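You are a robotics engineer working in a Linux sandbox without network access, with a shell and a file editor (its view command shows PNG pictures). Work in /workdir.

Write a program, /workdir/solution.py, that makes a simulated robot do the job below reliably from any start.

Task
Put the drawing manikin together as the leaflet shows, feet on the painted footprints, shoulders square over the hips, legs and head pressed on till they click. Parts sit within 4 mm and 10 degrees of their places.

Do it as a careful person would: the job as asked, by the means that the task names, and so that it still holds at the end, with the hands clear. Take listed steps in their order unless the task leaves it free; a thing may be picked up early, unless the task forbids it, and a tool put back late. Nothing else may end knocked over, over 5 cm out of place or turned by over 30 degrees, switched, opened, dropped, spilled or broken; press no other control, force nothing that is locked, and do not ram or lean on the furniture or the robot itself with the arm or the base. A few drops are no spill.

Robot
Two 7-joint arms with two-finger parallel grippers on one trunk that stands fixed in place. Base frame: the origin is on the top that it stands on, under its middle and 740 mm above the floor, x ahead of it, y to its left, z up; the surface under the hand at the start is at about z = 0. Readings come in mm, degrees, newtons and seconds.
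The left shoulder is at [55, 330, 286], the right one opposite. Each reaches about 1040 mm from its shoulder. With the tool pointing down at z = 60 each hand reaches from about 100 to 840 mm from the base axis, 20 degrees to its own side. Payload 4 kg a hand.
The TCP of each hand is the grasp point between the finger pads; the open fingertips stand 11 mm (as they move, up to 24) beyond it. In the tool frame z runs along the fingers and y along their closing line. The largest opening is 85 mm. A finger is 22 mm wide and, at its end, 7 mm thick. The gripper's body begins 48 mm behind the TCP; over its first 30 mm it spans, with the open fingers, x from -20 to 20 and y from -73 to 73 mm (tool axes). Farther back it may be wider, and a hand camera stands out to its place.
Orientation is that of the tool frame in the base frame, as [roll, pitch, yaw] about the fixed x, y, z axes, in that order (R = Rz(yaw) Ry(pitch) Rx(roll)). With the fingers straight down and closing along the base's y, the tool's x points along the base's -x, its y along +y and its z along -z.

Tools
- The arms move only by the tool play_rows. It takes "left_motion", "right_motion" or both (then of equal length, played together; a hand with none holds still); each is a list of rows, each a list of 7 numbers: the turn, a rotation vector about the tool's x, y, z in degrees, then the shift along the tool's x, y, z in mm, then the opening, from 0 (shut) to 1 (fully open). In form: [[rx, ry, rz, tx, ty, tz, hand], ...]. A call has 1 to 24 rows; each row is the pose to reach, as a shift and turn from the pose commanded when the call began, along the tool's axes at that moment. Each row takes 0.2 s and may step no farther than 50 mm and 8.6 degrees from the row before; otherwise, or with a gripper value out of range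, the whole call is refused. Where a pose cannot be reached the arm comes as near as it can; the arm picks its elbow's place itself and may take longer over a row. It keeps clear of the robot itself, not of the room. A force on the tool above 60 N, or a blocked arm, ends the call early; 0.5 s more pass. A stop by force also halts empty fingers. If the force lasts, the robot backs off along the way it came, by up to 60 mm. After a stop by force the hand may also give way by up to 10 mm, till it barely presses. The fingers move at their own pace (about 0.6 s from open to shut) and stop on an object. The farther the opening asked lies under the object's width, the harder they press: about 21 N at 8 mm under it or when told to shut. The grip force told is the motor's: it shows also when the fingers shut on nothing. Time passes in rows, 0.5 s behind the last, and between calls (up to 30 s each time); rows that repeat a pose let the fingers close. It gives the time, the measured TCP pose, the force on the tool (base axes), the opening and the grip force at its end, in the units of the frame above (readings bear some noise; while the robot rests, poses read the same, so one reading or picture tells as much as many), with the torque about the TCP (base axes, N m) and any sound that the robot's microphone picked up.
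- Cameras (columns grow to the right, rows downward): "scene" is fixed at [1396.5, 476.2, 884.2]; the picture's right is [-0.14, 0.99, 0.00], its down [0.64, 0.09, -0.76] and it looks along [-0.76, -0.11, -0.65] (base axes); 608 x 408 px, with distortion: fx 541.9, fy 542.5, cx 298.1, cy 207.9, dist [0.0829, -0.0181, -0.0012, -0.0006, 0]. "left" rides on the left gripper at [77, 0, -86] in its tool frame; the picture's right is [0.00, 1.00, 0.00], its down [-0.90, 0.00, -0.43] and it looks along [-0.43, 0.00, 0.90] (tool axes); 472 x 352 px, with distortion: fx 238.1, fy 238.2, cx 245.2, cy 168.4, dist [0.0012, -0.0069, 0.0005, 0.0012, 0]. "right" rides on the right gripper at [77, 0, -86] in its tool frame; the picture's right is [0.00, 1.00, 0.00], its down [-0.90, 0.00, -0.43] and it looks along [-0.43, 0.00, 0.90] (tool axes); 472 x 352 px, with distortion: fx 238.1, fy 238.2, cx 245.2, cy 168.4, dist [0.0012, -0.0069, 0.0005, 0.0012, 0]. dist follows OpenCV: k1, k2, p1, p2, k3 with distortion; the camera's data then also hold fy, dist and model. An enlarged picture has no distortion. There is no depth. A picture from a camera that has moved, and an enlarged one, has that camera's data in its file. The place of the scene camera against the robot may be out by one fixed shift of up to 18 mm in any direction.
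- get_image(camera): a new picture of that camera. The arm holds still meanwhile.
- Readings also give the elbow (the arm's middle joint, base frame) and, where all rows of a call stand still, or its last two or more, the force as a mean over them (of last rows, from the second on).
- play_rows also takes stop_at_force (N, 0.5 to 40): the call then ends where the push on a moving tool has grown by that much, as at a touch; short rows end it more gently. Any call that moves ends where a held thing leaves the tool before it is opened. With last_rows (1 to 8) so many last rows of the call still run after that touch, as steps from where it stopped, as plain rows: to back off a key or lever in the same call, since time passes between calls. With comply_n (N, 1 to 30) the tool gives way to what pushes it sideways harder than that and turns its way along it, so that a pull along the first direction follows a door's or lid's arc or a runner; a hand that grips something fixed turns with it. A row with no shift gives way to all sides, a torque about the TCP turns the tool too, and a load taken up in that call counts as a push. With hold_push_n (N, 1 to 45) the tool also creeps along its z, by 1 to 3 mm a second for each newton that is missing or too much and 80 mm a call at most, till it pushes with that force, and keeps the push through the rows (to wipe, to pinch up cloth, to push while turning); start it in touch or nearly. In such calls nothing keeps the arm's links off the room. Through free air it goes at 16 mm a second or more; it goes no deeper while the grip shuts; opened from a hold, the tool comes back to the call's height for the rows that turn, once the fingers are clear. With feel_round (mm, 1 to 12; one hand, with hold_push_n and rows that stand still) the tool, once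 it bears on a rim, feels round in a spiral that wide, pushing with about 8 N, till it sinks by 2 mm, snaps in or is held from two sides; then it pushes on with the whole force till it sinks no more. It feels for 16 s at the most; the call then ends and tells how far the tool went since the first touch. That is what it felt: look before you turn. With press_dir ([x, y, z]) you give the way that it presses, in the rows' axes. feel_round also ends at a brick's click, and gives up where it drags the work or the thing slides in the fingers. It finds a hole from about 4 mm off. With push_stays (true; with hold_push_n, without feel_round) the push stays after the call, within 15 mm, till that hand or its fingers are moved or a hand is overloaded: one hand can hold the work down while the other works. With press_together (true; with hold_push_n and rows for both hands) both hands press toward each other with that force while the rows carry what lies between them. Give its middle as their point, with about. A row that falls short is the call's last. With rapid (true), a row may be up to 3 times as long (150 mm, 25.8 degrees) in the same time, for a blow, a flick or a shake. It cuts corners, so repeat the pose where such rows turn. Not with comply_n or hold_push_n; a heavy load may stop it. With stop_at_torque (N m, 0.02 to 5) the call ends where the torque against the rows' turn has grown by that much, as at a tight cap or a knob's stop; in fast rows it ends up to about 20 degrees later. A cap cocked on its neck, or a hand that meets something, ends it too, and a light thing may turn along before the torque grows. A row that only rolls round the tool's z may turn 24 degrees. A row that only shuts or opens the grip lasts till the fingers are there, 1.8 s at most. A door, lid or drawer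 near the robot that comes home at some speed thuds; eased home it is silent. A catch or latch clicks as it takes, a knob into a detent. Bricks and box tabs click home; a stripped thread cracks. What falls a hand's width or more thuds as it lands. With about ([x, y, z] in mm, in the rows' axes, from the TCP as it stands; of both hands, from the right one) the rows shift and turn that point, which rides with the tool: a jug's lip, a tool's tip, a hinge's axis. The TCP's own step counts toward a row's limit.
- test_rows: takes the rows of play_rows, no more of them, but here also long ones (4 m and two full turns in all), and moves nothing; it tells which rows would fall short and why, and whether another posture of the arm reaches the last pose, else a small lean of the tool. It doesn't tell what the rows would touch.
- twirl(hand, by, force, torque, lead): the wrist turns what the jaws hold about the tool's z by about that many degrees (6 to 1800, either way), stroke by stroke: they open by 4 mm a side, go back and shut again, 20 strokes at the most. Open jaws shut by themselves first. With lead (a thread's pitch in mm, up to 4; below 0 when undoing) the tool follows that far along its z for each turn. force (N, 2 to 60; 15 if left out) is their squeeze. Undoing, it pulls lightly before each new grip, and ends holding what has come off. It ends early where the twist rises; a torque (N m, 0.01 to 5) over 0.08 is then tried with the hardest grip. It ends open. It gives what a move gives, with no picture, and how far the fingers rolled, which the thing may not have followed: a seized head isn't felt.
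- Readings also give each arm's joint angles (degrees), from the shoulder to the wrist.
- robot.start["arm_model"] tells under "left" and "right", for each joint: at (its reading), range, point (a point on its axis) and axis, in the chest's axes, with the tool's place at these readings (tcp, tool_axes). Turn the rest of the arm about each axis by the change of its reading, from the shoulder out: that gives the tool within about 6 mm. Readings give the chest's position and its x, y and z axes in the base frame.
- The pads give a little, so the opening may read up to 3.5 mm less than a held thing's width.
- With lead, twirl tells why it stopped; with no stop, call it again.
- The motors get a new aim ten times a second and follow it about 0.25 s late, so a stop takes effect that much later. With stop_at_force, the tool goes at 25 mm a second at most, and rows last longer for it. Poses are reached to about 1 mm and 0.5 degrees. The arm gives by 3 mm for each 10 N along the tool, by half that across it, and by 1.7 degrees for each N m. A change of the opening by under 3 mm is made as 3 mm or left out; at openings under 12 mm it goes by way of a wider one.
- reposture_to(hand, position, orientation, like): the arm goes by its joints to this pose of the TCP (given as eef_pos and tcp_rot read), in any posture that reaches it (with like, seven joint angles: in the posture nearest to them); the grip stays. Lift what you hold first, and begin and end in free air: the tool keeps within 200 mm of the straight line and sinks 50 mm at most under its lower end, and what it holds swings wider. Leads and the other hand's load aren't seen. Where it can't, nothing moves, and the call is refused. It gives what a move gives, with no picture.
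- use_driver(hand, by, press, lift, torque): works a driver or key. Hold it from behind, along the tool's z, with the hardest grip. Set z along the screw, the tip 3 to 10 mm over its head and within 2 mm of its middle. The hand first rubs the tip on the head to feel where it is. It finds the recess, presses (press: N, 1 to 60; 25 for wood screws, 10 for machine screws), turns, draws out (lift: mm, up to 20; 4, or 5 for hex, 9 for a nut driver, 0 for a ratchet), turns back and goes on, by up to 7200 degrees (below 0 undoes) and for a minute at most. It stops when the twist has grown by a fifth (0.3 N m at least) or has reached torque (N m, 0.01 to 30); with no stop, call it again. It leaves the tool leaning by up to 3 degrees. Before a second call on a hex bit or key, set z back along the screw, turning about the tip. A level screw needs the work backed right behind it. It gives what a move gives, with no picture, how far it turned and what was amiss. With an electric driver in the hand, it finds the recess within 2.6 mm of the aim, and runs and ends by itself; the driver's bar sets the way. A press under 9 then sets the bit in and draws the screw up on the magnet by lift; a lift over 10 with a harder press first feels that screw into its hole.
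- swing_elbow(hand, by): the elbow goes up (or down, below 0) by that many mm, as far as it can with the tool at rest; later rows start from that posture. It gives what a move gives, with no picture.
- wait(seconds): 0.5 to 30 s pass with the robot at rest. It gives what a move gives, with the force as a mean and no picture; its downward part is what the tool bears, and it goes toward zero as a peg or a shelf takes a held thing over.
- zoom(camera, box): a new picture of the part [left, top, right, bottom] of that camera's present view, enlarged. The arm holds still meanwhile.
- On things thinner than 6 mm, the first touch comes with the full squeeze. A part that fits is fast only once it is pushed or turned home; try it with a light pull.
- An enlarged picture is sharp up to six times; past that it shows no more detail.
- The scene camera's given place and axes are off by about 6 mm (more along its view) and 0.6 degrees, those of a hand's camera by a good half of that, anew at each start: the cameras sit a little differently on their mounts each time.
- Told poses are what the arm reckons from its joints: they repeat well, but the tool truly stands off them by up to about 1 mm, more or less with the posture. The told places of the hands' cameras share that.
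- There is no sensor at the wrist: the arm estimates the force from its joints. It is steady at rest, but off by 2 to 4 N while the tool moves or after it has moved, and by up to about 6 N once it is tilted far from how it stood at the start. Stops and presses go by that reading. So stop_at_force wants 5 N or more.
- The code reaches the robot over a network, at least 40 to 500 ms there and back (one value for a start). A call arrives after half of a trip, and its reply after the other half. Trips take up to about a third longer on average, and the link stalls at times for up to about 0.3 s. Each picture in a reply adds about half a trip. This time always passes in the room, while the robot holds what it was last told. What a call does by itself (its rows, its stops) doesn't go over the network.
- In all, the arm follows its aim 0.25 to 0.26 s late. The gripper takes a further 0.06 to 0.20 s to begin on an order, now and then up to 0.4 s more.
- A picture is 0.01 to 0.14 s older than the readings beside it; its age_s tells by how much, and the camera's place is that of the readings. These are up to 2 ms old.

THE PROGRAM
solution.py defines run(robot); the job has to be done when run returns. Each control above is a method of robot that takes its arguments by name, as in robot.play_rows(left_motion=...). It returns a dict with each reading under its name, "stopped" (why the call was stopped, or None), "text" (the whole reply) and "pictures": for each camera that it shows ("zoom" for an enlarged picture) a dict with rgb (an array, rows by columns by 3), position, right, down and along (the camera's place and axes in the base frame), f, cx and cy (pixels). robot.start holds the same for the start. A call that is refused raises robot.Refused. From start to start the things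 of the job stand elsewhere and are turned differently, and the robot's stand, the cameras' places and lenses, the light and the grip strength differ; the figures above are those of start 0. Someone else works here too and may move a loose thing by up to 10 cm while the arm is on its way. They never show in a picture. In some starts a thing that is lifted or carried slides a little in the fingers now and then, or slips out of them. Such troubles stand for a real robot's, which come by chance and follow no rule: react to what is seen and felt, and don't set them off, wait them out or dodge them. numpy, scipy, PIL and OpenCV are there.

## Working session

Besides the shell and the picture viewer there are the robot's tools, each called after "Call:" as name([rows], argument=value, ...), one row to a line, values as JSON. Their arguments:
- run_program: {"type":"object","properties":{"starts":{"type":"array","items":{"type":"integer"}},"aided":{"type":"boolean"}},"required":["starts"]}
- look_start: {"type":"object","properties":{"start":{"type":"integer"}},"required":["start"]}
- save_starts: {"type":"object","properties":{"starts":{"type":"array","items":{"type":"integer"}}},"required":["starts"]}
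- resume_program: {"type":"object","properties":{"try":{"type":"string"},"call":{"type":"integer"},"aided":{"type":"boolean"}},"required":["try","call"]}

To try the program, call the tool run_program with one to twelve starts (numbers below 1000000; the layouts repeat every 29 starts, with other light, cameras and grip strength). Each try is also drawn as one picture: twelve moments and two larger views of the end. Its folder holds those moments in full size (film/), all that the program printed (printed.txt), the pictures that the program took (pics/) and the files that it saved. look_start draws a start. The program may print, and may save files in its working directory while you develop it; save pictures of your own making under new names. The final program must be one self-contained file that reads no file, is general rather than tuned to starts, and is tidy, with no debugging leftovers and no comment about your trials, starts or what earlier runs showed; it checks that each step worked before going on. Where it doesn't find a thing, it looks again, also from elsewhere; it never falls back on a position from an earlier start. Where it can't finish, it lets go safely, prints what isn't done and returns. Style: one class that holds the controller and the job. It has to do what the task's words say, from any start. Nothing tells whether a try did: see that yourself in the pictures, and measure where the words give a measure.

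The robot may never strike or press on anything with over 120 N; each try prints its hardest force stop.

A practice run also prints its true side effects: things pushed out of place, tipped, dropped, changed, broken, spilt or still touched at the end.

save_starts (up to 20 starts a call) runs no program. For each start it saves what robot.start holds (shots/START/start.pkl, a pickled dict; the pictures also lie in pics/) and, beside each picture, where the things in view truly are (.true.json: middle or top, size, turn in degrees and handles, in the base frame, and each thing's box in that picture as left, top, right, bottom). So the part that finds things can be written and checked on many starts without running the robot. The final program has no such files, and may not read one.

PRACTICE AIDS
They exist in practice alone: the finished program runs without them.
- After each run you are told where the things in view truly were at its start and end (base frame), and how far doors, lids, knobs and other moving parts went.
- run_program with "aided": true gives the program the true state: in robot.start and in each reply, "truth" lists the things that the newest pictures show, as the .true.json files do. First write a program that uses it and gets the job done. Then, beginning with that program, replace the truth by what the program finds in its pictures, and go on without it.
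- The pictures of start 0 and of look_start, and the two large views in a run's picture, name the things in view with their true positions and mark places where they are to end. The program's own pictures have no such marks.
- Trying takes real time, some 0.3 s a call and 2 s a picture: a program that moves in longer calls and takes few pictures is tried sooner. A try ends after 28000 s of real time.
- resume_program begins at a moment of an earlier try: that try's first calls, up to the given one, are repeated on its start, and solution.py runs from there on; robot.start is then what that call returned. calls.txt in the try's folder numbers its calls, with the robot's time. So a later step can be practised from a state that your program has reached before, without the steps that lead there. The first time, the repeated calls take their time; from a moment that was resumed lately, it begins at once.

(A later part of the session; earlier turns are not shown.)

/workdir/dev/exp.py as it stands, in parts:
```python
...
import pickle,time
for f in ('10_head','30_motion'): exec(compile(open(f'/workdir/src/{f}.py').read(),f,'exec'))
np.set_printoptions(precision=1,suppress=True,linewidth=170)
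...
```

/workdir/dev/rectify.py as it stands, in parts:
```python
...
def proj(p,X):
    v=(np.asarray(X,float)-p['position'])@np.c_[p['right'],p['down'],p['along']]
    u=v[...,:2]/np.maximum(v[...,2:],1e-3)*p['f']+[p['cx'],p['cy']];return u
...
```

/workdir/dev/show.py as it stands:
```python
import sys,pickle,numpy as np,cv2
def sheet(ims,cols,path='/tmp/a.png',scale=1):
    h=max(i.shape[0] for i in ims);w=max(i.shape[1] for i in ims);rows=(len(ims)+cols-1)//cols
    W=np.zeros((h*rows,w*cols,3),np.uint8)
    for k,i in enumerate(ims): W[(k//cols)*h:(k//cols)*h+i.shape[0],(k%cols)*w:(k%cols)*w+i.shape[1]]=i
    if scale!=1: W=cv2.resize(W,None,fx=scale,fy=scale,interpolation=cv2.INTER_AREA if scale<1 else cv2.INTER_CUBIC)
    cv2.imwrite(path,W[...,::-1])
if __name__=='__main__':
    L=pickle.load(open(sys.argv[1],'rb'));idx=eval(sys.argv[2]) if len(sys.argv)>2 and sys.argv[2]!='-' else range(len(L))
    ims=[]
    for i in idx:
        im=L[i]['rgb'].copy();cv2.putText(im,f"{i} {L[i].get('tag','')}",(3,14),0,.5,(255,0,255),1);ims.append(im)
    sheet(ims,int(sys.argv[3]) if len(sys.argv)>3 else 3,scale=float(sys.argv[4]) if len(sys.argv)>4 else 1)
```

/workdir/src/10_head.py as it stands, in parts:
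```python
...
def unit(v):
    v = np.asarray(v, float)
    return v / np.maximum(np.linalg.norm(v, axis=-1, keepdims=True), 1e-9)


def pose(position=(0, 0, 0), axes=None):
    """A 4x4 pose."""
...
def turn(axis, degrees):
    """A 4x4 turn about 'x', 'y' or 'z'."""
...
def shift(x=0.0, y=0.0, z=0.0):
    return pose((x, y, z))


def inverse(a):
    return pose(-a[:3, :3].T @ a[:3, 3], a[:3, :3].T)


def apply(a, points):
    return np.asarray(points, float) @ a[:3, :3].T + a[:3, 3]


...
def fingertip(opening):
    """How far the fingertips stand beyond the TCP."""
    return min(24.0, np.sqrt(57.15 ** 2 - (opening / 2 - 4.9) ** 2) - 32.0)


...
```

```bash
cd /workdir; cat > src/15_shapes.py <<'E'


# ---------------------------------------------------------------- shapes

AROUND = np.radians(np.arange(5.625, 360, 11.25))
CIRCLE = np.column_stack([np.cos(AROUND), np.sin(AROUND)])


def oval(z, a, b=None, power=2.0, at=(0, 0)):
    """A level circle, or a squarish oval with half axes a and b."""
    flat = np.sign(CIRCLE) * np.abs(CIRCLE) ** (2 / power) * (a, b or a) * 1.003 + at
    return np.column_stack([flat, np.full(len(flat), z)])


def rectangle(z, a, b, corner=0.0, at=(0, 0)):
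    """A level rectangle with half sides a and b and rounded corners."""
    flat = np.sign(CIRCLE) * (a - corner, b - corner) + CIRCLE * corner + at
    flat = flat if corner else flat[::8]
    return np.column_stack([flat, np.full(len(flat), z)])


def solid(tone, *rings):
    """A convex piece spanned by rings of points. Its tone is 'light', 'dark', 'steel' or 'black'."""
    points = np.vstack(rings)
    hull = ConvexHull(points)
    return SimpleNamespace(tone=tone, points=points[hull.vertices], faces=points[hull.simplices],
                           planes=np.unique(hull.equations.round(4), axis=0))


def turned(tone, *profile, at=(0, 0)):
    """A convex piece turned about z, from pairs of height and radius."""
    return solid(tone, *(oval(z, radius, at=at) for z, radius in profile))


def peg(base, top, at=(0, 0)):
    return turned("steel", (base, 3), (top - 1, 3), (top, 2), at=at)


def form(pieces, marks=()):
    """A body made of convex pieces, with marks: closed lines that show on its faces."""
    return SimpleNamespace(pieces=list(pieces), marks=list(marks))
E
cat > src/20_vision.py <<'E'


# ---------------------------------------------------------------- pictures

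def read_view(picture, camera):
    """A picture with the pose of its camera."""
    image = cv2.GaussianBlur(picture["rgb"].astype(np.float32), (0, 0), 0.8)
    return SimpleNamespace(image=image, camera=camera, f=picture["f"], size=np.array(image.shape[1::-1]),
                           centre=np.array([picture["cx"], picture["cy"]]), hiders=[])


def project(view, points):
    """Pixels and depths of points."""
    local = (points - view.camera[:3, 3]) @ view.camera[:3, :3]
    depth = np.maximum(local[..., 2], 1.0)
    return local[..., :2] / depth[..., None] * view.f + view.centre, depth


def in_frame(view, pixels, border=0.0):
    return ((pixels >= border) & (pixels <= view.size - 1 - border)).all(-1)


def sample(image, pixels):
    """Values of an image at a two-dimensional array of pixels."""
    return cv2.remap(image, pixels.astype(np.float32), None, cv2.INTER_LINEAR, borderMode=cv2.BORDER_REPLICATE)


def hidden(view, points, body, place, grow):
    """Which points a body, grown by so much, hides from the camera."""
    back = inverse(place)
    eye, points = apply(back, view.camera[:3, 3]), apply(back, points)
    result, rays = np.zeros(len(points), bool), unit(points - eye)
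    for piece in body.pieces:
        middle = piece.points.mean(0)
        reach = np.linalg.norm(piece.points - middle, axis=1).max() + abs(grow)
        open_ones = np.flatnonzero(~result & (np.linalg.norm(np.cross(rays, middle - eye), axis=1) < reach))
        slope = (points[open_ones] - eye) @ piece.planes[:, :3].T
        slope[np.abs(slope) < 1e-9] = 1e-9
        crossing = (grow - piece.planes[:, 3] - piece.planes[:, :3] @ eye) / slope
        enters = np.where(slope < 0, crossing, 0.0).max(1)
        result[open_ones] = enters < np.where(slope > 0, crossing, 1.0).min(1)
    return result


def outline(view, body, place, spacing=1.0):
    """Points on the edges that a body shows: places, pixels, outward normals and their piece or mark."""
    loops = []
    for piece in body.pieces:
        points = apply(place, piece.points)
        loops.append(points[cv2.convexHull(project(view, points)[0].astype(np.float32), returnPoints=False)[:, 0]])
    found = []
    for owner, loop in enumerate(loops + [apply(place, mark) for mark in body.marks]):
        loop = np.vstack([loop, loop[:1]])
        pixels, depth = project(view, loop)
        sides = np.diff(pixels, axis=0)
        run = np.r_[0, np.cumsum(np.linalg.norm(sides, axis=1) + 1e-6)]
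        step = max(3.0, spacing * view.f / depth.mean(), run[-1] / 250)
        stops = np.arange(step / 2, run[-1], step)
        side = np.searchsorted(run, stops) - 1
        share = (stops - run[side]) / np.diff(run)[side]
        share = share * depth[side] / (share * depth[side] + (1 - share) * depth[side + 1])
        points = loop[side] + share[:, None] * (loop[side + 1] - loop[side])
        found.append(np.column_stack([points, unit(sides[side])[:, ::-1] * (1, -1), np.full(len(side), owner)]))
    found = np.vstack(found)
    pixels, depth = project(view, found[:, :3])
    found = found[in_frame(view, pixels, 3) & (depth > 20)]
    found = found[~hidden(view, found[:, :3], body, place, -0.15)]
    for other, other_place, grow in view.hiders:
        found = found[~hidden(view, found[:, :3], other, other_place, grow)]
    pixels, depth = project(view, found[:, :3])
    return SimpleNamespace(points=found[:, :3], pixels=pixels, normals=found[:, 3:5],
                           owners=found[:, 5].astype(int), scale=view.f / depth)


def find_edges(view, line, reach):
    """For outline points, how many pixels outward the best edge within reach lies, and its contrast."""
    span = max(2.5, reach * np.median(line.scale))
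    step = max(0.5, span / 14)
    offsets = np.arange(-np.ceil(span / step) - 2, np.ceil(span / step) + 3) * step
    across = line.pixels[:, None] + offsets[:, None] * line.normals[:, None]
    sideways = line.normals[:, None, ::-1] * (1.5, -1.5)
    colours = sum(sample(view.image, across + s * sideways) for s in (-1, 0, 1)) / 3
    change = colours[:, 4:] - colours[:, :-4] if step < 0.8 else colours[:, 3:-1] - colours[:, 1:-3]
    offsets, level = offsets[2:-2], colours[:, 2:-2].mean(2)
    tint = np.diff(np.log(colours + 12), axis=2)
    tinting = np.linalg.norm(tint[:, 4:] - tint[:, :-4], axis=2)
    contrast = np.hypot(np.abs(change).mean(2) / (25 + level.mean(1, keepdims=True)), 1.5 * tinting)
    peaks = (contrast[:, 1:-1] >= contrast[:, :-2]) & (contrast[:, 1:-1] >= contrast[:, 2:])
    merit = peaks * np.sqrt(contrast[:, 1:-1]) * np.exp(-0.5 * (offsets[1:-1] / span) ** 2)
    best, rows = merit.argmax(1) + 1, np.arange(len(merit))
    before, top, after = (contrast[rows, best + i] for i in (-1, 0, 1))
    fine = np.clip(0.5 * (after - before) / np.maximum(2 * top - before - after, 1e-6), -0.5, 0.5)
    return offsets[best] + fine * step, top * peaks.any(1)


def edge_equations(view, body, place, reach):
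    """Weighted outline points: how each one's edge moves as the point does, and how far it has to."""
    line = outline(view, body, place, max(1.0, reach / 2))
    if len(line.points) < 3:
        return np.empty((0, 3)), np.empty((0, 3)), np.empty(0)
    offsets, contrast = find_edges(view, line, reach)
    slant = ((line.pixels - view.centre) * line.normals).sum(1) / view.f
    pulls = np.column_stack([line.normals, -slant]) @ view.camera[:3, :3].T
    misses, blur = offsets / line.scale, np.hypot(0.12, 0.5 / line.scale)
    trust = np.clip(contrast / 0.12 - 0.25, 0, 1) / (1 + (misses / np.maximum(blur, reach / 3)) ** 2) ** 2
    weights = np.sqrt(trust) / (3 * blur)
    return line.points, pulls * weights[:, None], misses * weights


def motion(numbers):
    """A pose from a shift and a rotation vector in radians."""
    return pose(numbers[:3], Rotation.from_rotvec(numbers[3:]).as_matrix())


def fit(views, body, guess, pivot, doubt, reaches=(4, 3, 2, 1.5, 1, 0.7, 0.5, 0.5), start=None):
    """The pose that lays a body's outline on the edges in the pictures.

    doubt tells how far (mm, degrees) the guess may be out along and about the axes of the pose pivot."""
    stiffness = 1 / (np.array(doubt, float) * ((1,) * 3 + (np.pi / 180,) * 3)) ** 2
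    place = guess if start is None else start
    for reach in reaches:
        moved = inverse(pivot) @ place @ inverse(guess) @ pivot
        numbers = np.r_[moved[:3, 3], Rotation.from_matrix(moved[:3, :3]).as_rotvec()]
        points, pulls, misses = map(np.concatenate, zip(*(edge_equations(v, body, place, reach) for v in views)))
        pulls = pulls @ pivot[:3, :3]
        rows = np.hstack([pulls, np.cross(apply(inverse(pivot), points) - moved[:3, 3], pulls)])
        step = np.linalg.solve(rows.T @ rows + np.diag(stiffness), rows.T @ misses - stiffness * numbers)
        moved = pose(moved[:3, 3] + step[:3], motion(step)[:3, :3] @ moved[:3, :3])
        place = pivot @ moved @ inverse(pivot) @ guess
    return place
E
cat > dev/vis.py <<'E'
import pickle,time,sys
for f in ('10_head','15_shapes','20_vision'): exec(compile(open(f'/workdir/src/{f}.py').read(),f,'exec'))
from show import sheet
from scipy.optimize import least_squares
np.set_printoptions(precision=2,suppress=True,linewidth=170)
def told(p): return pose(p['position'],Rotation.from_matrix(np.c_[p['right'],p['down'],p['along']]).as_matrix())
def draw(view,items,gamma=.7,s=1,tag=''):
    im=(255*(view.image/255)**gamma).astype(np.uint8);im=cv2.resize(im,None,fx=s,fy=s,interpolation=cv2.INTER_CUBIC)
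    for body,place in items:
        l=outline(view,body,place,.7)
        for u in l.pixels: cv2.circle(im,tuple(np.round(((u+.5)*s-.5)*8).astype(int)),4,(0,255,0),-1,cv2.LINE_8,3)
    cv2.putText(im,str(tag),(3,14),0,.5,(255,0,255),1);return im
def sdist(poly,u,n):
    """distance from u along n to the closed polyline (nearest crossing)"""
    a=poly;b=np.roll(poly,-1,0);d=b-a;L=np.maximum((d*d).sum(1),1e-9)
    t=np.clip(((u[:,None]-a)*d).sum(2)/L,0,1);v=u[:,None]-(a+t[...,None]*d);k=(v*v).sum(2).argmin(1);v=v[np.arange(len(u)),k]
    return np.linalg.norm(v,axis=1)*np.sign((v*n).sum(1))
def bundle(build,x0,sig,reaches=(3,2,1.2,.8,.5,.5),verbose=True):
    """build(x)->list of (view,body,place); x0,sig dicts of arrays. Fits everything."""
    keys=list(x0);sz=[np.size(x0[k]) for k in keys];cat=lambda d:np.concatenate([np.broadcast_to(np.asarray(d[k],float),np.shape(x0[k])).ravel() for k in keys])
    un=lambda v:{k:a.reshape(np.shape(x0[k])) if np.ndim(x0[k]) else float(a[0]) for k,a in zip(keys,np.split(v,np.cumsum(sz)[:-1]))}
    v0=cat(x0);S=cat(sig);v=v0.copy()
    for reach in reaches:
        obs=[]
        for view,body,place in build(un(v)):
            l=outline(view,body,place,max(.7,reach/2))
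            if len(l.points)<3: obs.append(None);continue
            o,c=find_edges(view,l,reach);m=o/l.scale;bl=np.hypot(.12,.5/l.scale)
            w=np.sqrt(np.clip(c/.12-.25,0,1)/(1+(m/np.maximum(bl,reach/3))**2)**2)/bl/l.scale
            obs.append((l.pixels+o[:,None]*l.normals,l.normals,l.owners,w,m[c>.1]))
        def res(v):
            R=[(v-v0)/S]
            for ob,(view,body,place) in zip(obs,build(un(v))):
                if ob is None: continue
                u,n,own,w,_=ob;r=np.zeros(len(u))
                for k in np.unique(own):
                    if k<len(body.pieces): P=project(view,apply(place,body.pieces[k].points))[0];P=P[cv2.convexHull(P.astype(np.float32),returnPoints=False)[:,0]]
                    else: P=project(view,apply(place,body.marks[k-len(body.pieces)]))[0]
                    r[own==k]=sdist(P,u[own==k],n[own==k])
                R.append(r*w)
            return np.concatenate(R)
        r=res(v);J=np.array([(res(v+np.eye(len(v))[i]*min(S[i]*.05,.02))-r)/min(S[i]*.05,.02) for i in range(len(v))]).T
        H=J.T@J;v=v-np.linalg.solve(H,J.T@r)
    if verbose:
        print('median miss per view',np.array([np.median(np.abs(o[4])) if o and len(o[4]) else -1 for o in obs]))
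        sd=un(np.sqrt(np.diag(np.linalg.inv(H))))
        for k,a in un(v).items(): print(k,np.round(a,2).tolist(),'  +-',np.round(np.max(sd[k]),2))
    return un(v)
def mot(a): return motion(np.r_[a[:3],np.radians(a[3:])])
M0=pose((77,0,-86),Rotation.from_matrix(np.array([[0,1,0],[-.9026,0,-.4305],[-.4305,0,.9026]]).T).as_matrix())
L8=pickle.load(open('/workdir/runs/008_start6/log.pkl','rb'));L9=pickle.load(open('/workdir/runs/009_start18/log.pkl','rb'))
E
cat > /tmp/t.py <<'E'
import sys;sys.path.insert(0,'/workdir/dev')
from vis import *
def plinth(x):
    r=x['r'];h=20
    return form([turned('dark',(0,r[0]),(x['h'],r[0]),(h,r[1]))]+[peg(h,h+x['peg'],(s*x['px'],x['py'])) for s in(-1,1)],[rectangle(h+.05,x['f'][0],x['f'][1],x['f'][2],(s*x['fx'],x['fy'])) for s in (-1,1)])
for mode in ('told','tool'):
    V=[read_view(p,told(p) if mode=='told' else p['tool']['right']@M0) for p in L8[:12]];C=[v.camera for v in V]
    def build(x):
        b=plinth(x);P=pose([429,-348,10])@turn('z',135)@mot(x['P'])
        for v,c in zip(V,C): v.camera=c@mot(x['M'])
        return [(v,b,P) for v in V]
    x0=dict(P=np.zeros(6),M=np.zeros(6),r=[62,59],h=17,peg=12,px=14,py=11,f=[11,20,6],fx=14,fy=0)
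    sig=dict(P=[3,3,3,1,1,2],M=[5,5,5,1,1,1],r=1,h=2,peg=1,px=2,py=4,f=2,fx=2,fy=4)
    x=bundle(build,x0,sig,(6,5,4,3,2,1.2,.8,.5,.5))
    if mode=='told': sheet([draw(v,[(b,P)],1) for v,b,P in build(x)],4)
E
time python3 /tmp/t.py
```

```text
median miss per view [0.23 0.18 0.18 0.11 0.3  0.23 0.12 0.06 0.14 0.1  0.34 0.15]
P [-0.53, 1.02, -0.08, 0.23, 1.41, -0.63]   +- 0.08
M [-0.81, -4.6, 4.15, -1.67, -0.33, 1.1]   +- 0.76
r [59.36, 55.51]   +- 0.22
h 16.16   +- 0.06
peg 19.81   +- 0.13
px 12.97   +- 0.08
py 10.07   +- 0.06
f [10.38, 21.22, 1.92]   +- 1.37
fx 13.51   +- 0.05
fy -1.2   +- 1.37
median miss per view [0.26 0.39 0.23 0.23 0.19 0.23 0.2  0.26 0.16 0.17 0.29 0.2 ]
P [-0.6, 1.04, -0.59, 0.01, 0.47, 0.09]   +- 0.1
M [-0.15, -1.0, 3.17, -0.93, -0.64, 1.39]   +- 0.43
r [59.74, 56.41]   +- 0.13
h 15.9   +- 0.06
peg 20.27   +- 0.08
px 13.37   +- 0.06
py 10.19   +- 0.05
f [10.89, 22.48, 9.02]   +- 1.0
fx 13.39   +- 0.03
fy -1.28   +- 0.29
real	0m8.392s
user	0m7.645s
sys	0m0.354s
```

View /tmp/a.png

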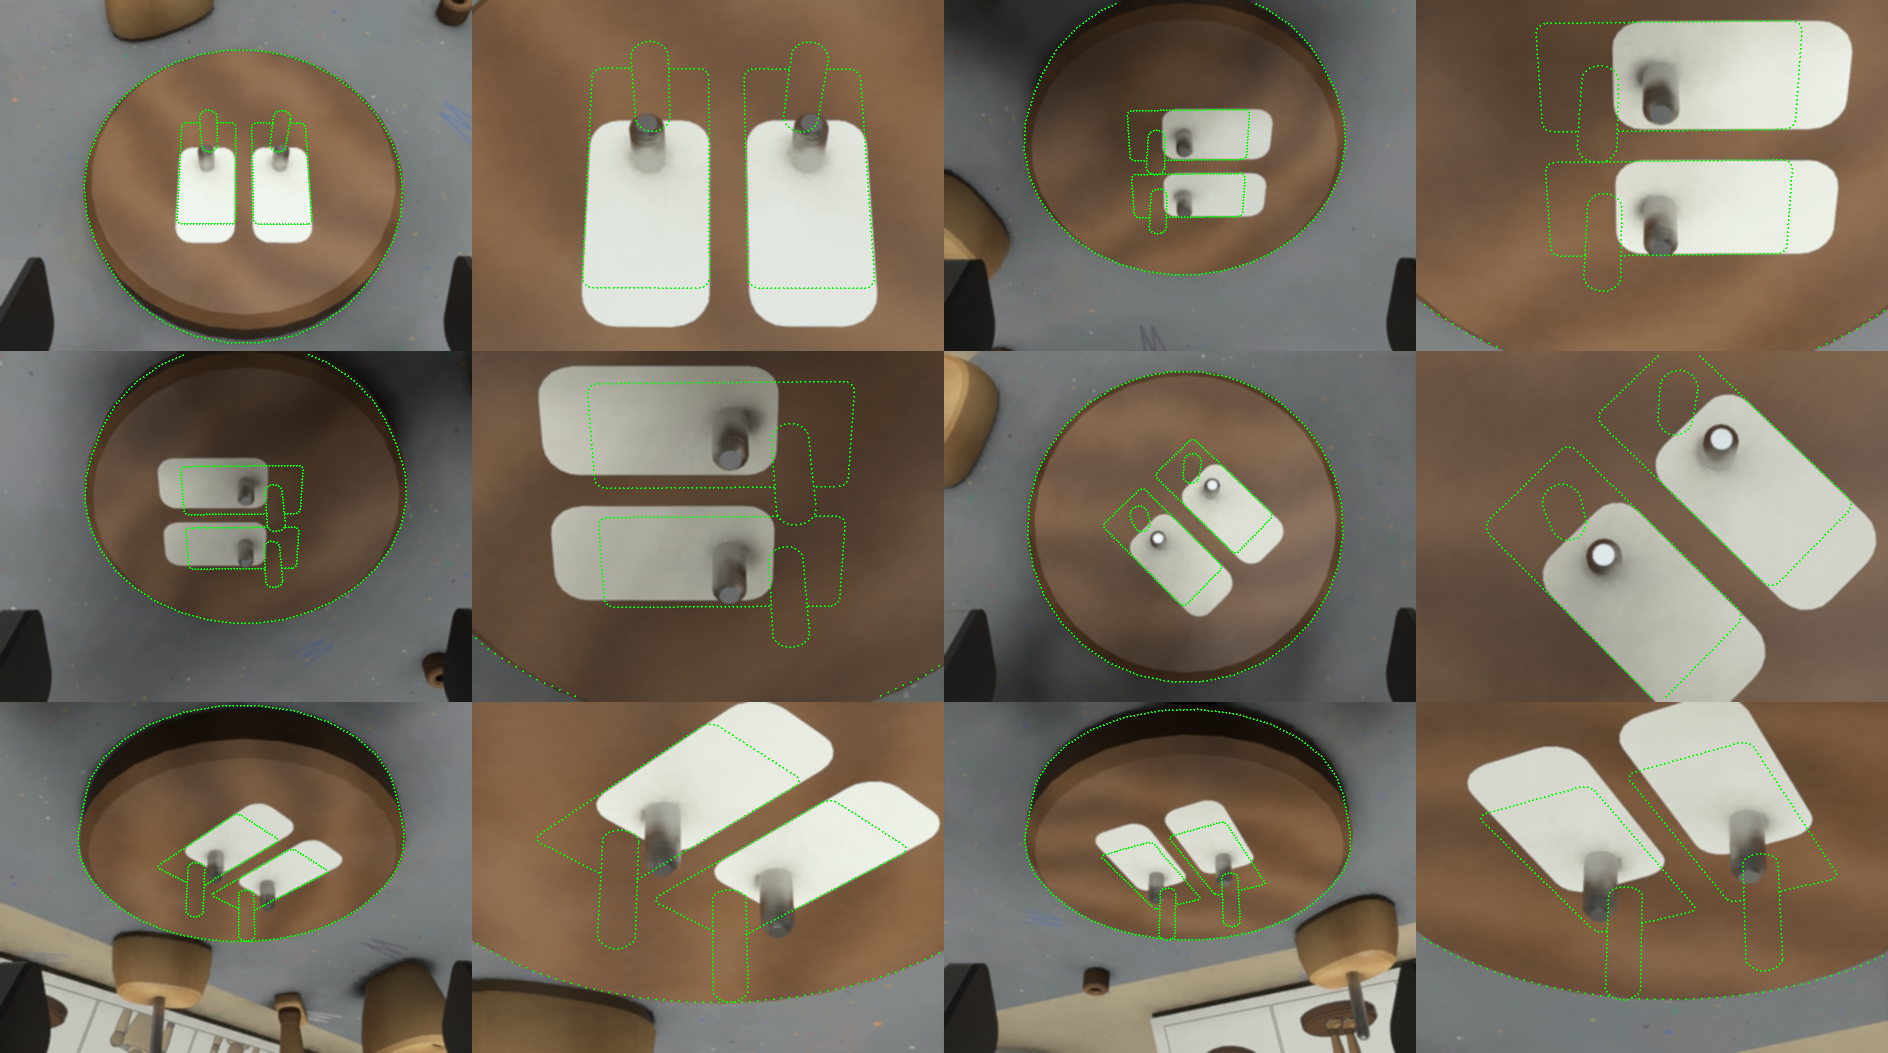

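```bash
cd /workdir; sed -i 's/r=\[62,59\],h=17,peg=12,px=14,py=11,f=\[11,20,6\],fx=14,fy=0/r=[60,57],h=17,peg=12,px=14,py=0,f=[11,20,6],fx=14,fy=-11/; s/(6,5,4,3,2,1.2,.8,.5,.5)/(5,4,3,2,1.2,.8,.5,.5,.5)/' /tmp/t.py; python3 /tmp/t.py
```

```text
median miss per view [0.24 0.36 0.15 0.07 0.3  0.37 0.09 0.08 0.21 0.14 0.54 0.41]
P [-0.44, 0.86, 0.23, 0.38, 1.12, -0.79]   +- 0.07
M [-0.98, -2.44, -4.26, -1.16, -0.26, 0.85]   +- 0.69
r [61.59, 57.17]   +- 0.2
h 15.87   +- 0.06
peg 11.36   +- 0.08
px 13.82   +- 0.05
py 0.32   +- 0.04
f [10.82, 20.17, 6.18]   +- 0.06
fx 14.0   +- 0.04
fy -11.69   +- 0.05
median miss per view [0.36 0.27 0.19 0.13 0.45 0.29 0.16 0.17 0.3  0.15 0.39 0.27]
P [-0.04, 0.54, -0.13, 0.87, -0.95, 0.53]   +- 0.09
M [-3.55, 3.04, -9.57, 0.03, 0.31, -0.43]   +- 0.69
r [62.73, 59.1]   +- 0.2
h 16.46   +- 0.08
peg 11.54   +- 0.08
px 14.85   +- 0.05
py 0.61   +- 0.04
f [11.6, 20.7, 7.33]   +- 0.07
fx 14.13   +- 0.05
fy -11.78   +- 0.04
```

View /tmp/a.png

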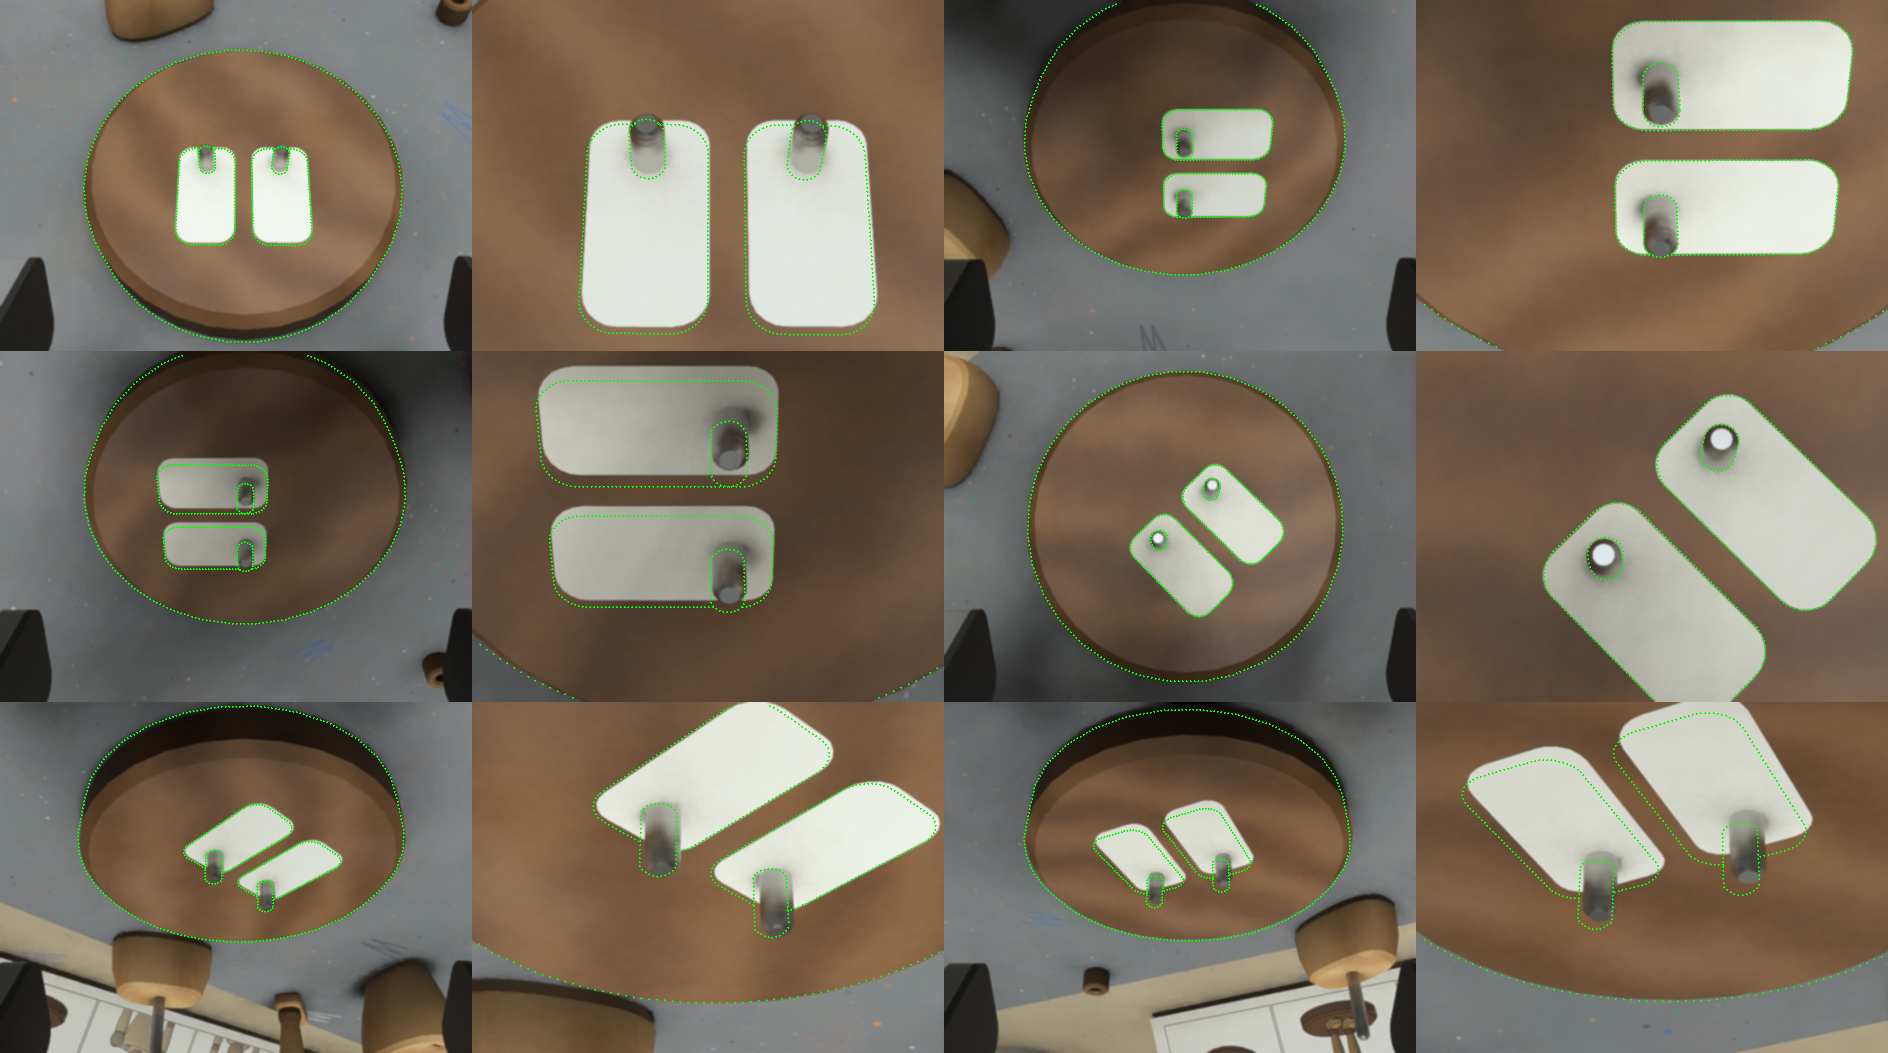

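```bash
cd /workdir; cat > /tmp/t.py <<'E'
import sys;sys.path.insert(0,'/workdir/dev')
from vis import *
def plinth(x):
    r=x['r'];h=x['H']
    return form([turned('dark',(0,r[0]),(h-x['h'],r[0]),(h,r[1]))]+[peg(h,x['peg'],(s*x['px'],x['py'])) for s in(-1,1)],[rectangle(h+.05,x['f'][0],x['f'][1],x['f'][2],(s*x['fx'],x['fy'])) for s in (-1,1)])
for mode in ('told','tool','free'):
    V=[read_view(p,told(p) if mode!='tool' else p['tool']['right']@M0) for p in L8[:12]];C=[v.camera for v in V]
    def build(x):
        b=plinth(x);P=pose([429,-348,10])@turn('z',135)@mot(x['P'])
        for i,(v,c) in enumerate(zip(V,C)): v.camera=shift(*x['D'][i//2])@c@mot(x['M'])
        return [(v,b,P) for v in V]
    x0=dict(P=np.zeros(6),M=np.zeros(6),r=[62,59],H=18,h=3,peg=32,px=14,py=0,f=[11,20,6],fx=14,fy=-11,D=np.zeros((6,3)))
    sig=dict(P=[3,3,1,.1,.1,2],M=[5,5,5,1,1,1],r=[.01,1],H=3,h=2,peg=1,px=2,py=4,f=2,fx=2,fy=4,D=.3 if mode=='free' else 1e-3)
    x=bundle(build,x0,sig,(5,4,3,2,1.2,.8,.5,.5,.5))
    if mode=='told': sheet([draw(v,[(b,P)],1) for v,b,P in build(x)],4)
E
time python3 /tmp/t.py
```

```text
median miss per view [0.38 0.15 0.21 0.07 0.18 0.13 0.14 0.07 0.18 0.16 0.33 0.12]
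P [-1.09, 1.05, 0.63, 0.23, 0.19, -0.98]   +- 0.07
M [-1.88, 3.19, -5.18, 0.05, -0.15, 0.76]   +- 0.17
r [62.0, 57.89]   +- 0.06
H 19.48   +- 0.07
h 4.27   +- 0.05
peg 30.54   +- 0.08
px 14.2   +- 0.02
py 0.0   +- 0.03
f [10.82, 20.2, 5.96]   +- 0.06
fx 14.06   +- 0.01
fy -11.99   +- 0.03
D [[0.0, -0.0, 0.0], [0.0, 0.0, 0.0], [-0.0, 0.0, 0.0], [-0.0, -0.0, -0.0], [0.0, 0.0, -0.0], [0.0, -0.0, 0.0]]   +- 0.0
median miss per view [0.42 0.29 0.14 0.07 0.1  0.12 0.13 0.16 0.27 0.24 0.24 0.1 ]
P [-0.55, 1.01, 0.05, 0.19, 0.16, -0.61]   +- 0.07
M [-1.43, 3.47, -5.0, 0.08, -0.31, 0.63]   +- 0.17
r [62.0, 58.36]   +- 0.06
H 19.18   +- 0.06
h 3.98   +- 0.05
peg 30.7   +- 0.08
px 14.09   +- 0.02
py 0.06   +- 0.03
f [10.86, 20.3, 6.09]   +- 0.05
fx 14.07   +- 0.01
fy -11.92   +- 0.02
D [[0.0, -0.0, 0.0], [0.0, 0.0, -0.0], [-0.0, 0.0, 0.0], [0.0, -0.0, 0.0], [-0.0, 0.0, -0.0], [-0.0, -0.0, 0.0]]   +- 0.0
median miss per view [0.26 0.06 0.09 0.05 0.11 0.05 0.1  0.05 0.12 0.04 0.13 0.04]
P [-0.76, 1.02, -0.01, 0.13, -0.03, 0.03]   +- 0.27
M [-2.97, 3.15, -5.0, 0.04, 0.16, 0.11]   +- 0.28
r [62.0, 57.66]   +- 0.06
H 19.88   +- 0.07
h 4.14   +- 0.04
peg 31.3   +- 0.08
px 14.08   +- 0.01
py 0.04   +- 0.03
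f [10.84, 20.29, 6.05]   +- 0.04
fx 14.08   +- 0.01
fy -11.96   +- 0.02
D [[0.62, -0.32, -0.11], [0.07, 0.47, -0.18], [-0.13, 0.06, 0.34], [-0.37, -0.11, 0.1], [0.03, 0.26, -0.49], [-0.33, -0.24, 0.45]]   +- 0.22
real	0m19.755s
user	0m21.138s
sys	0m0.185s
```

```bash
cd /workdir; cat >> dev/vis.py <<'E'
M8=mot([-2.97,3.15,-5.0,.04,.16,.11])
def slab(tone,ring,y0,y1):
    """ring given in (x,z) as columns 0,1, extruded along y"""
    return solid(tone,*(np.c_[ring[:,0],np.full(len(ring),y),ring[:,1]] for y in (y0,y1)))
def fingers(w,tip=None,a=11,t=7.5,c=5,L=38,b=7,bt=14.5,bz=7):
    tip=fingertip(w) if tip is None else tip;P=[]
    for s in(-1,1):
        r=rectangle(0,a,L/2,c,(0,tip-L/2));r=np.vstack([r[:16,:2],[[-a,tip-L],[a,tip-L]]])
        P.append(slab('black',r,s*w/2,s*(w/2+t)))
    for s in(-1,1):
        P.append(solid('black',rectangle(tip-bz,b,(bt-t-2)/2,0,(0,s*(w/2+(bt+t-2)/2))),rectangle(tip-bz-5,b,(bt-t)/2,0,(0,s*(w/2+(bt+t)/2))),rectangle(tip-L,b,(bt-t)/2,0,(0,s*(w/2+(bt+t)/2)))))
        P.append(solid('black',rectangle(tip-34,15,11,0,(0,s*(w/2+13))),rectangle(tip-42,20,15,0,(0,s*(w/2+15))),rectangle(-62,20,31,0,(0,s*38))))
    return form(P)
E
cat > /tmp/t.py <<'E'
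import sys;sys.path.insert(0,'/workdir/dev')
from vis import *
ims=[]
for i in [0,13,22,23,25,26,29,33,37,38,41]:
    p=L8[i];v=read_view(p,M0@M8);w=p['width']['right'];ims.append(draw(v,[(fingers(w),np.eye(4))],.5,tag=(i,w)))
p=pickle.load(open('/workdir/shots/6/start.pkl','rb'))['pictures']['right'];ims.append(draw(read_view(p,M0@M8),[(fingers(85),np.eye(4))],.5))
sheet(ims,4)
E
time python3 /tmp/t.py
```

```text
real	0m1.089s
user	0m0.667s
sys	0m0.243s
```

View /tmp/a.png

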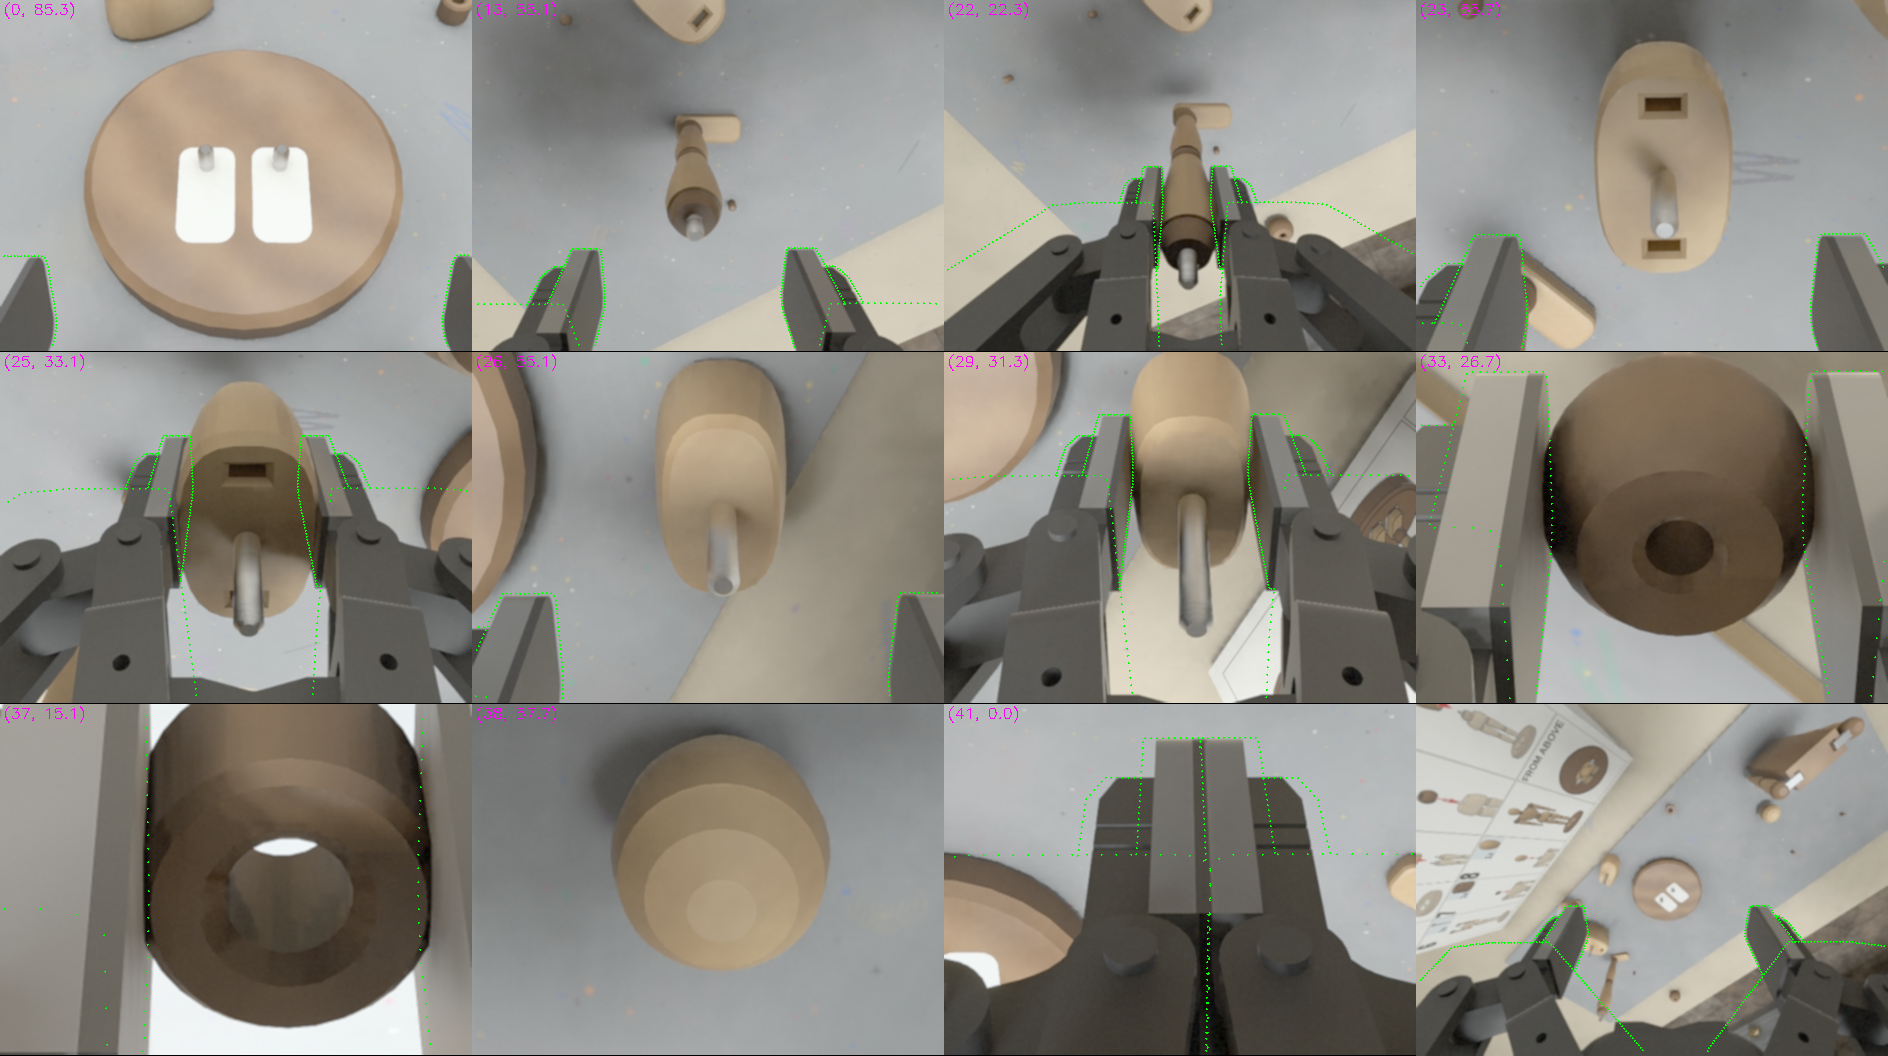

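```bash
cd /workdir; cat > /tmp/t.py <<'E'
import sys;sys.path.insert(0,'/workdir/dev')
from vis import *
def pads(w,x):
    tip=np.sqrt(57.15**2-(w/2-x['k'][0])**2)-x['k'][1];a,t,c,L,b,bt,bz,e,ch,cz=x['g'];w=w+2*e;P=[]
    for s in(-1,1):
        r=rectangle(0,a,L/2,c,(0,tip-L/2));r=np.vstack([r[:16,:2],[[-a,tip-L],[a,tip-L]]])
        P.append(slab('black',r,s*w/2,s*(w/2+t)))
        P.append(solid('black',rectangle(tip-bz,b,(bt-t-ch)/2,0,(0,s*(w/2+(bt+t-ch)/2))),rectangle(tip-bz-cz,b,(bt-t)/2,0,(0,s*(w/2+(bt+t)/2))),rectangle(tip-L,b,(bt-t)/2,0,(0,s*(w/2+(bt+t)/2)))))
    return form(P)
def link(w):
    tip=fingertip(w);P=[]
    for s in(-1,1):
        P.append(solid('black',rectangle(tip-36,13.5,6,0,(0,s*(w/2+13))),rectangle(tip-47,19.5,9,0,(0,s*(w/2+12))),rectangle(-62,19.5,10,0,(0,s*16))))
        P.append(solid('black',rectangle(tip-38,13.5,8,0,(0,s*(w/2+15))),rectangle(-62,13.5,10,0,(0,s*(66-.1*abs(w-50))))))
    return form(P)
S=[(L8[i],L8[i]['width']['right']) for i in(0,2,4,6,13,23,26)]+[(pickle.load(open('/workdir/shots/6/start.pkl','rb'))['pictures']['right'],85.2)]
V=[read_view(p,M0@M8) for p,w in S]
for v,(p,w) in zip(V,S): v.hiders=[(link(w),np.eye(4),1)]
def build(x): return [(v,pads(w+x['dw'][i],x),np.eye(4)) for i,(v,(p,w)) in enumerate(zip(V,S))]
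x=bundle(build,dict(k=[4.9,32],g=[11,7.5,5,38,7,14.5,7,0,2,5],dw=np.zeros(len(S))),dict(k=1,g=[.1,1,1,1,1,1,1,1,1,1],dw=.15),(2,1.2,.8,.5,.5))
ims=[]
for v,b,P in build(x)[3:]: ims.append(draw(v,[(b,P)],.5))
for i in(22,25,29):
    v=read_view(L8[i],M0@M8);w=L8[i]['width']['right'];ims.append(draw(v,[(form(pads(w,x).pieces+link(w).pieces),np.eye(4))],.5))
V[-1].hiders=[];ims.append(draw(V[-1],[(link(85),np.eye(4))],.5))
sheet(ims,3,scale=1.3)
E
time python3 /tmp/t.py
```

```text
median miss per view [0.1  0.11 0.09 0.12 0.12 0.06 0.08 0.14]
k [5.59, 32.76]   +- 0.16
g [10.98, 6.8, 5.4, 38.0, 6.38, 14.06, 6.01, 0.28, 2.09, 5.12]   +- 1.0
dw [0.06, 0.03, 0.05, 0.01, -0.02, -0.26, 0.01, 0.11]   +- 0.08
real	0m1.819s
user	0m1.807s
sys	0m0.146s
```

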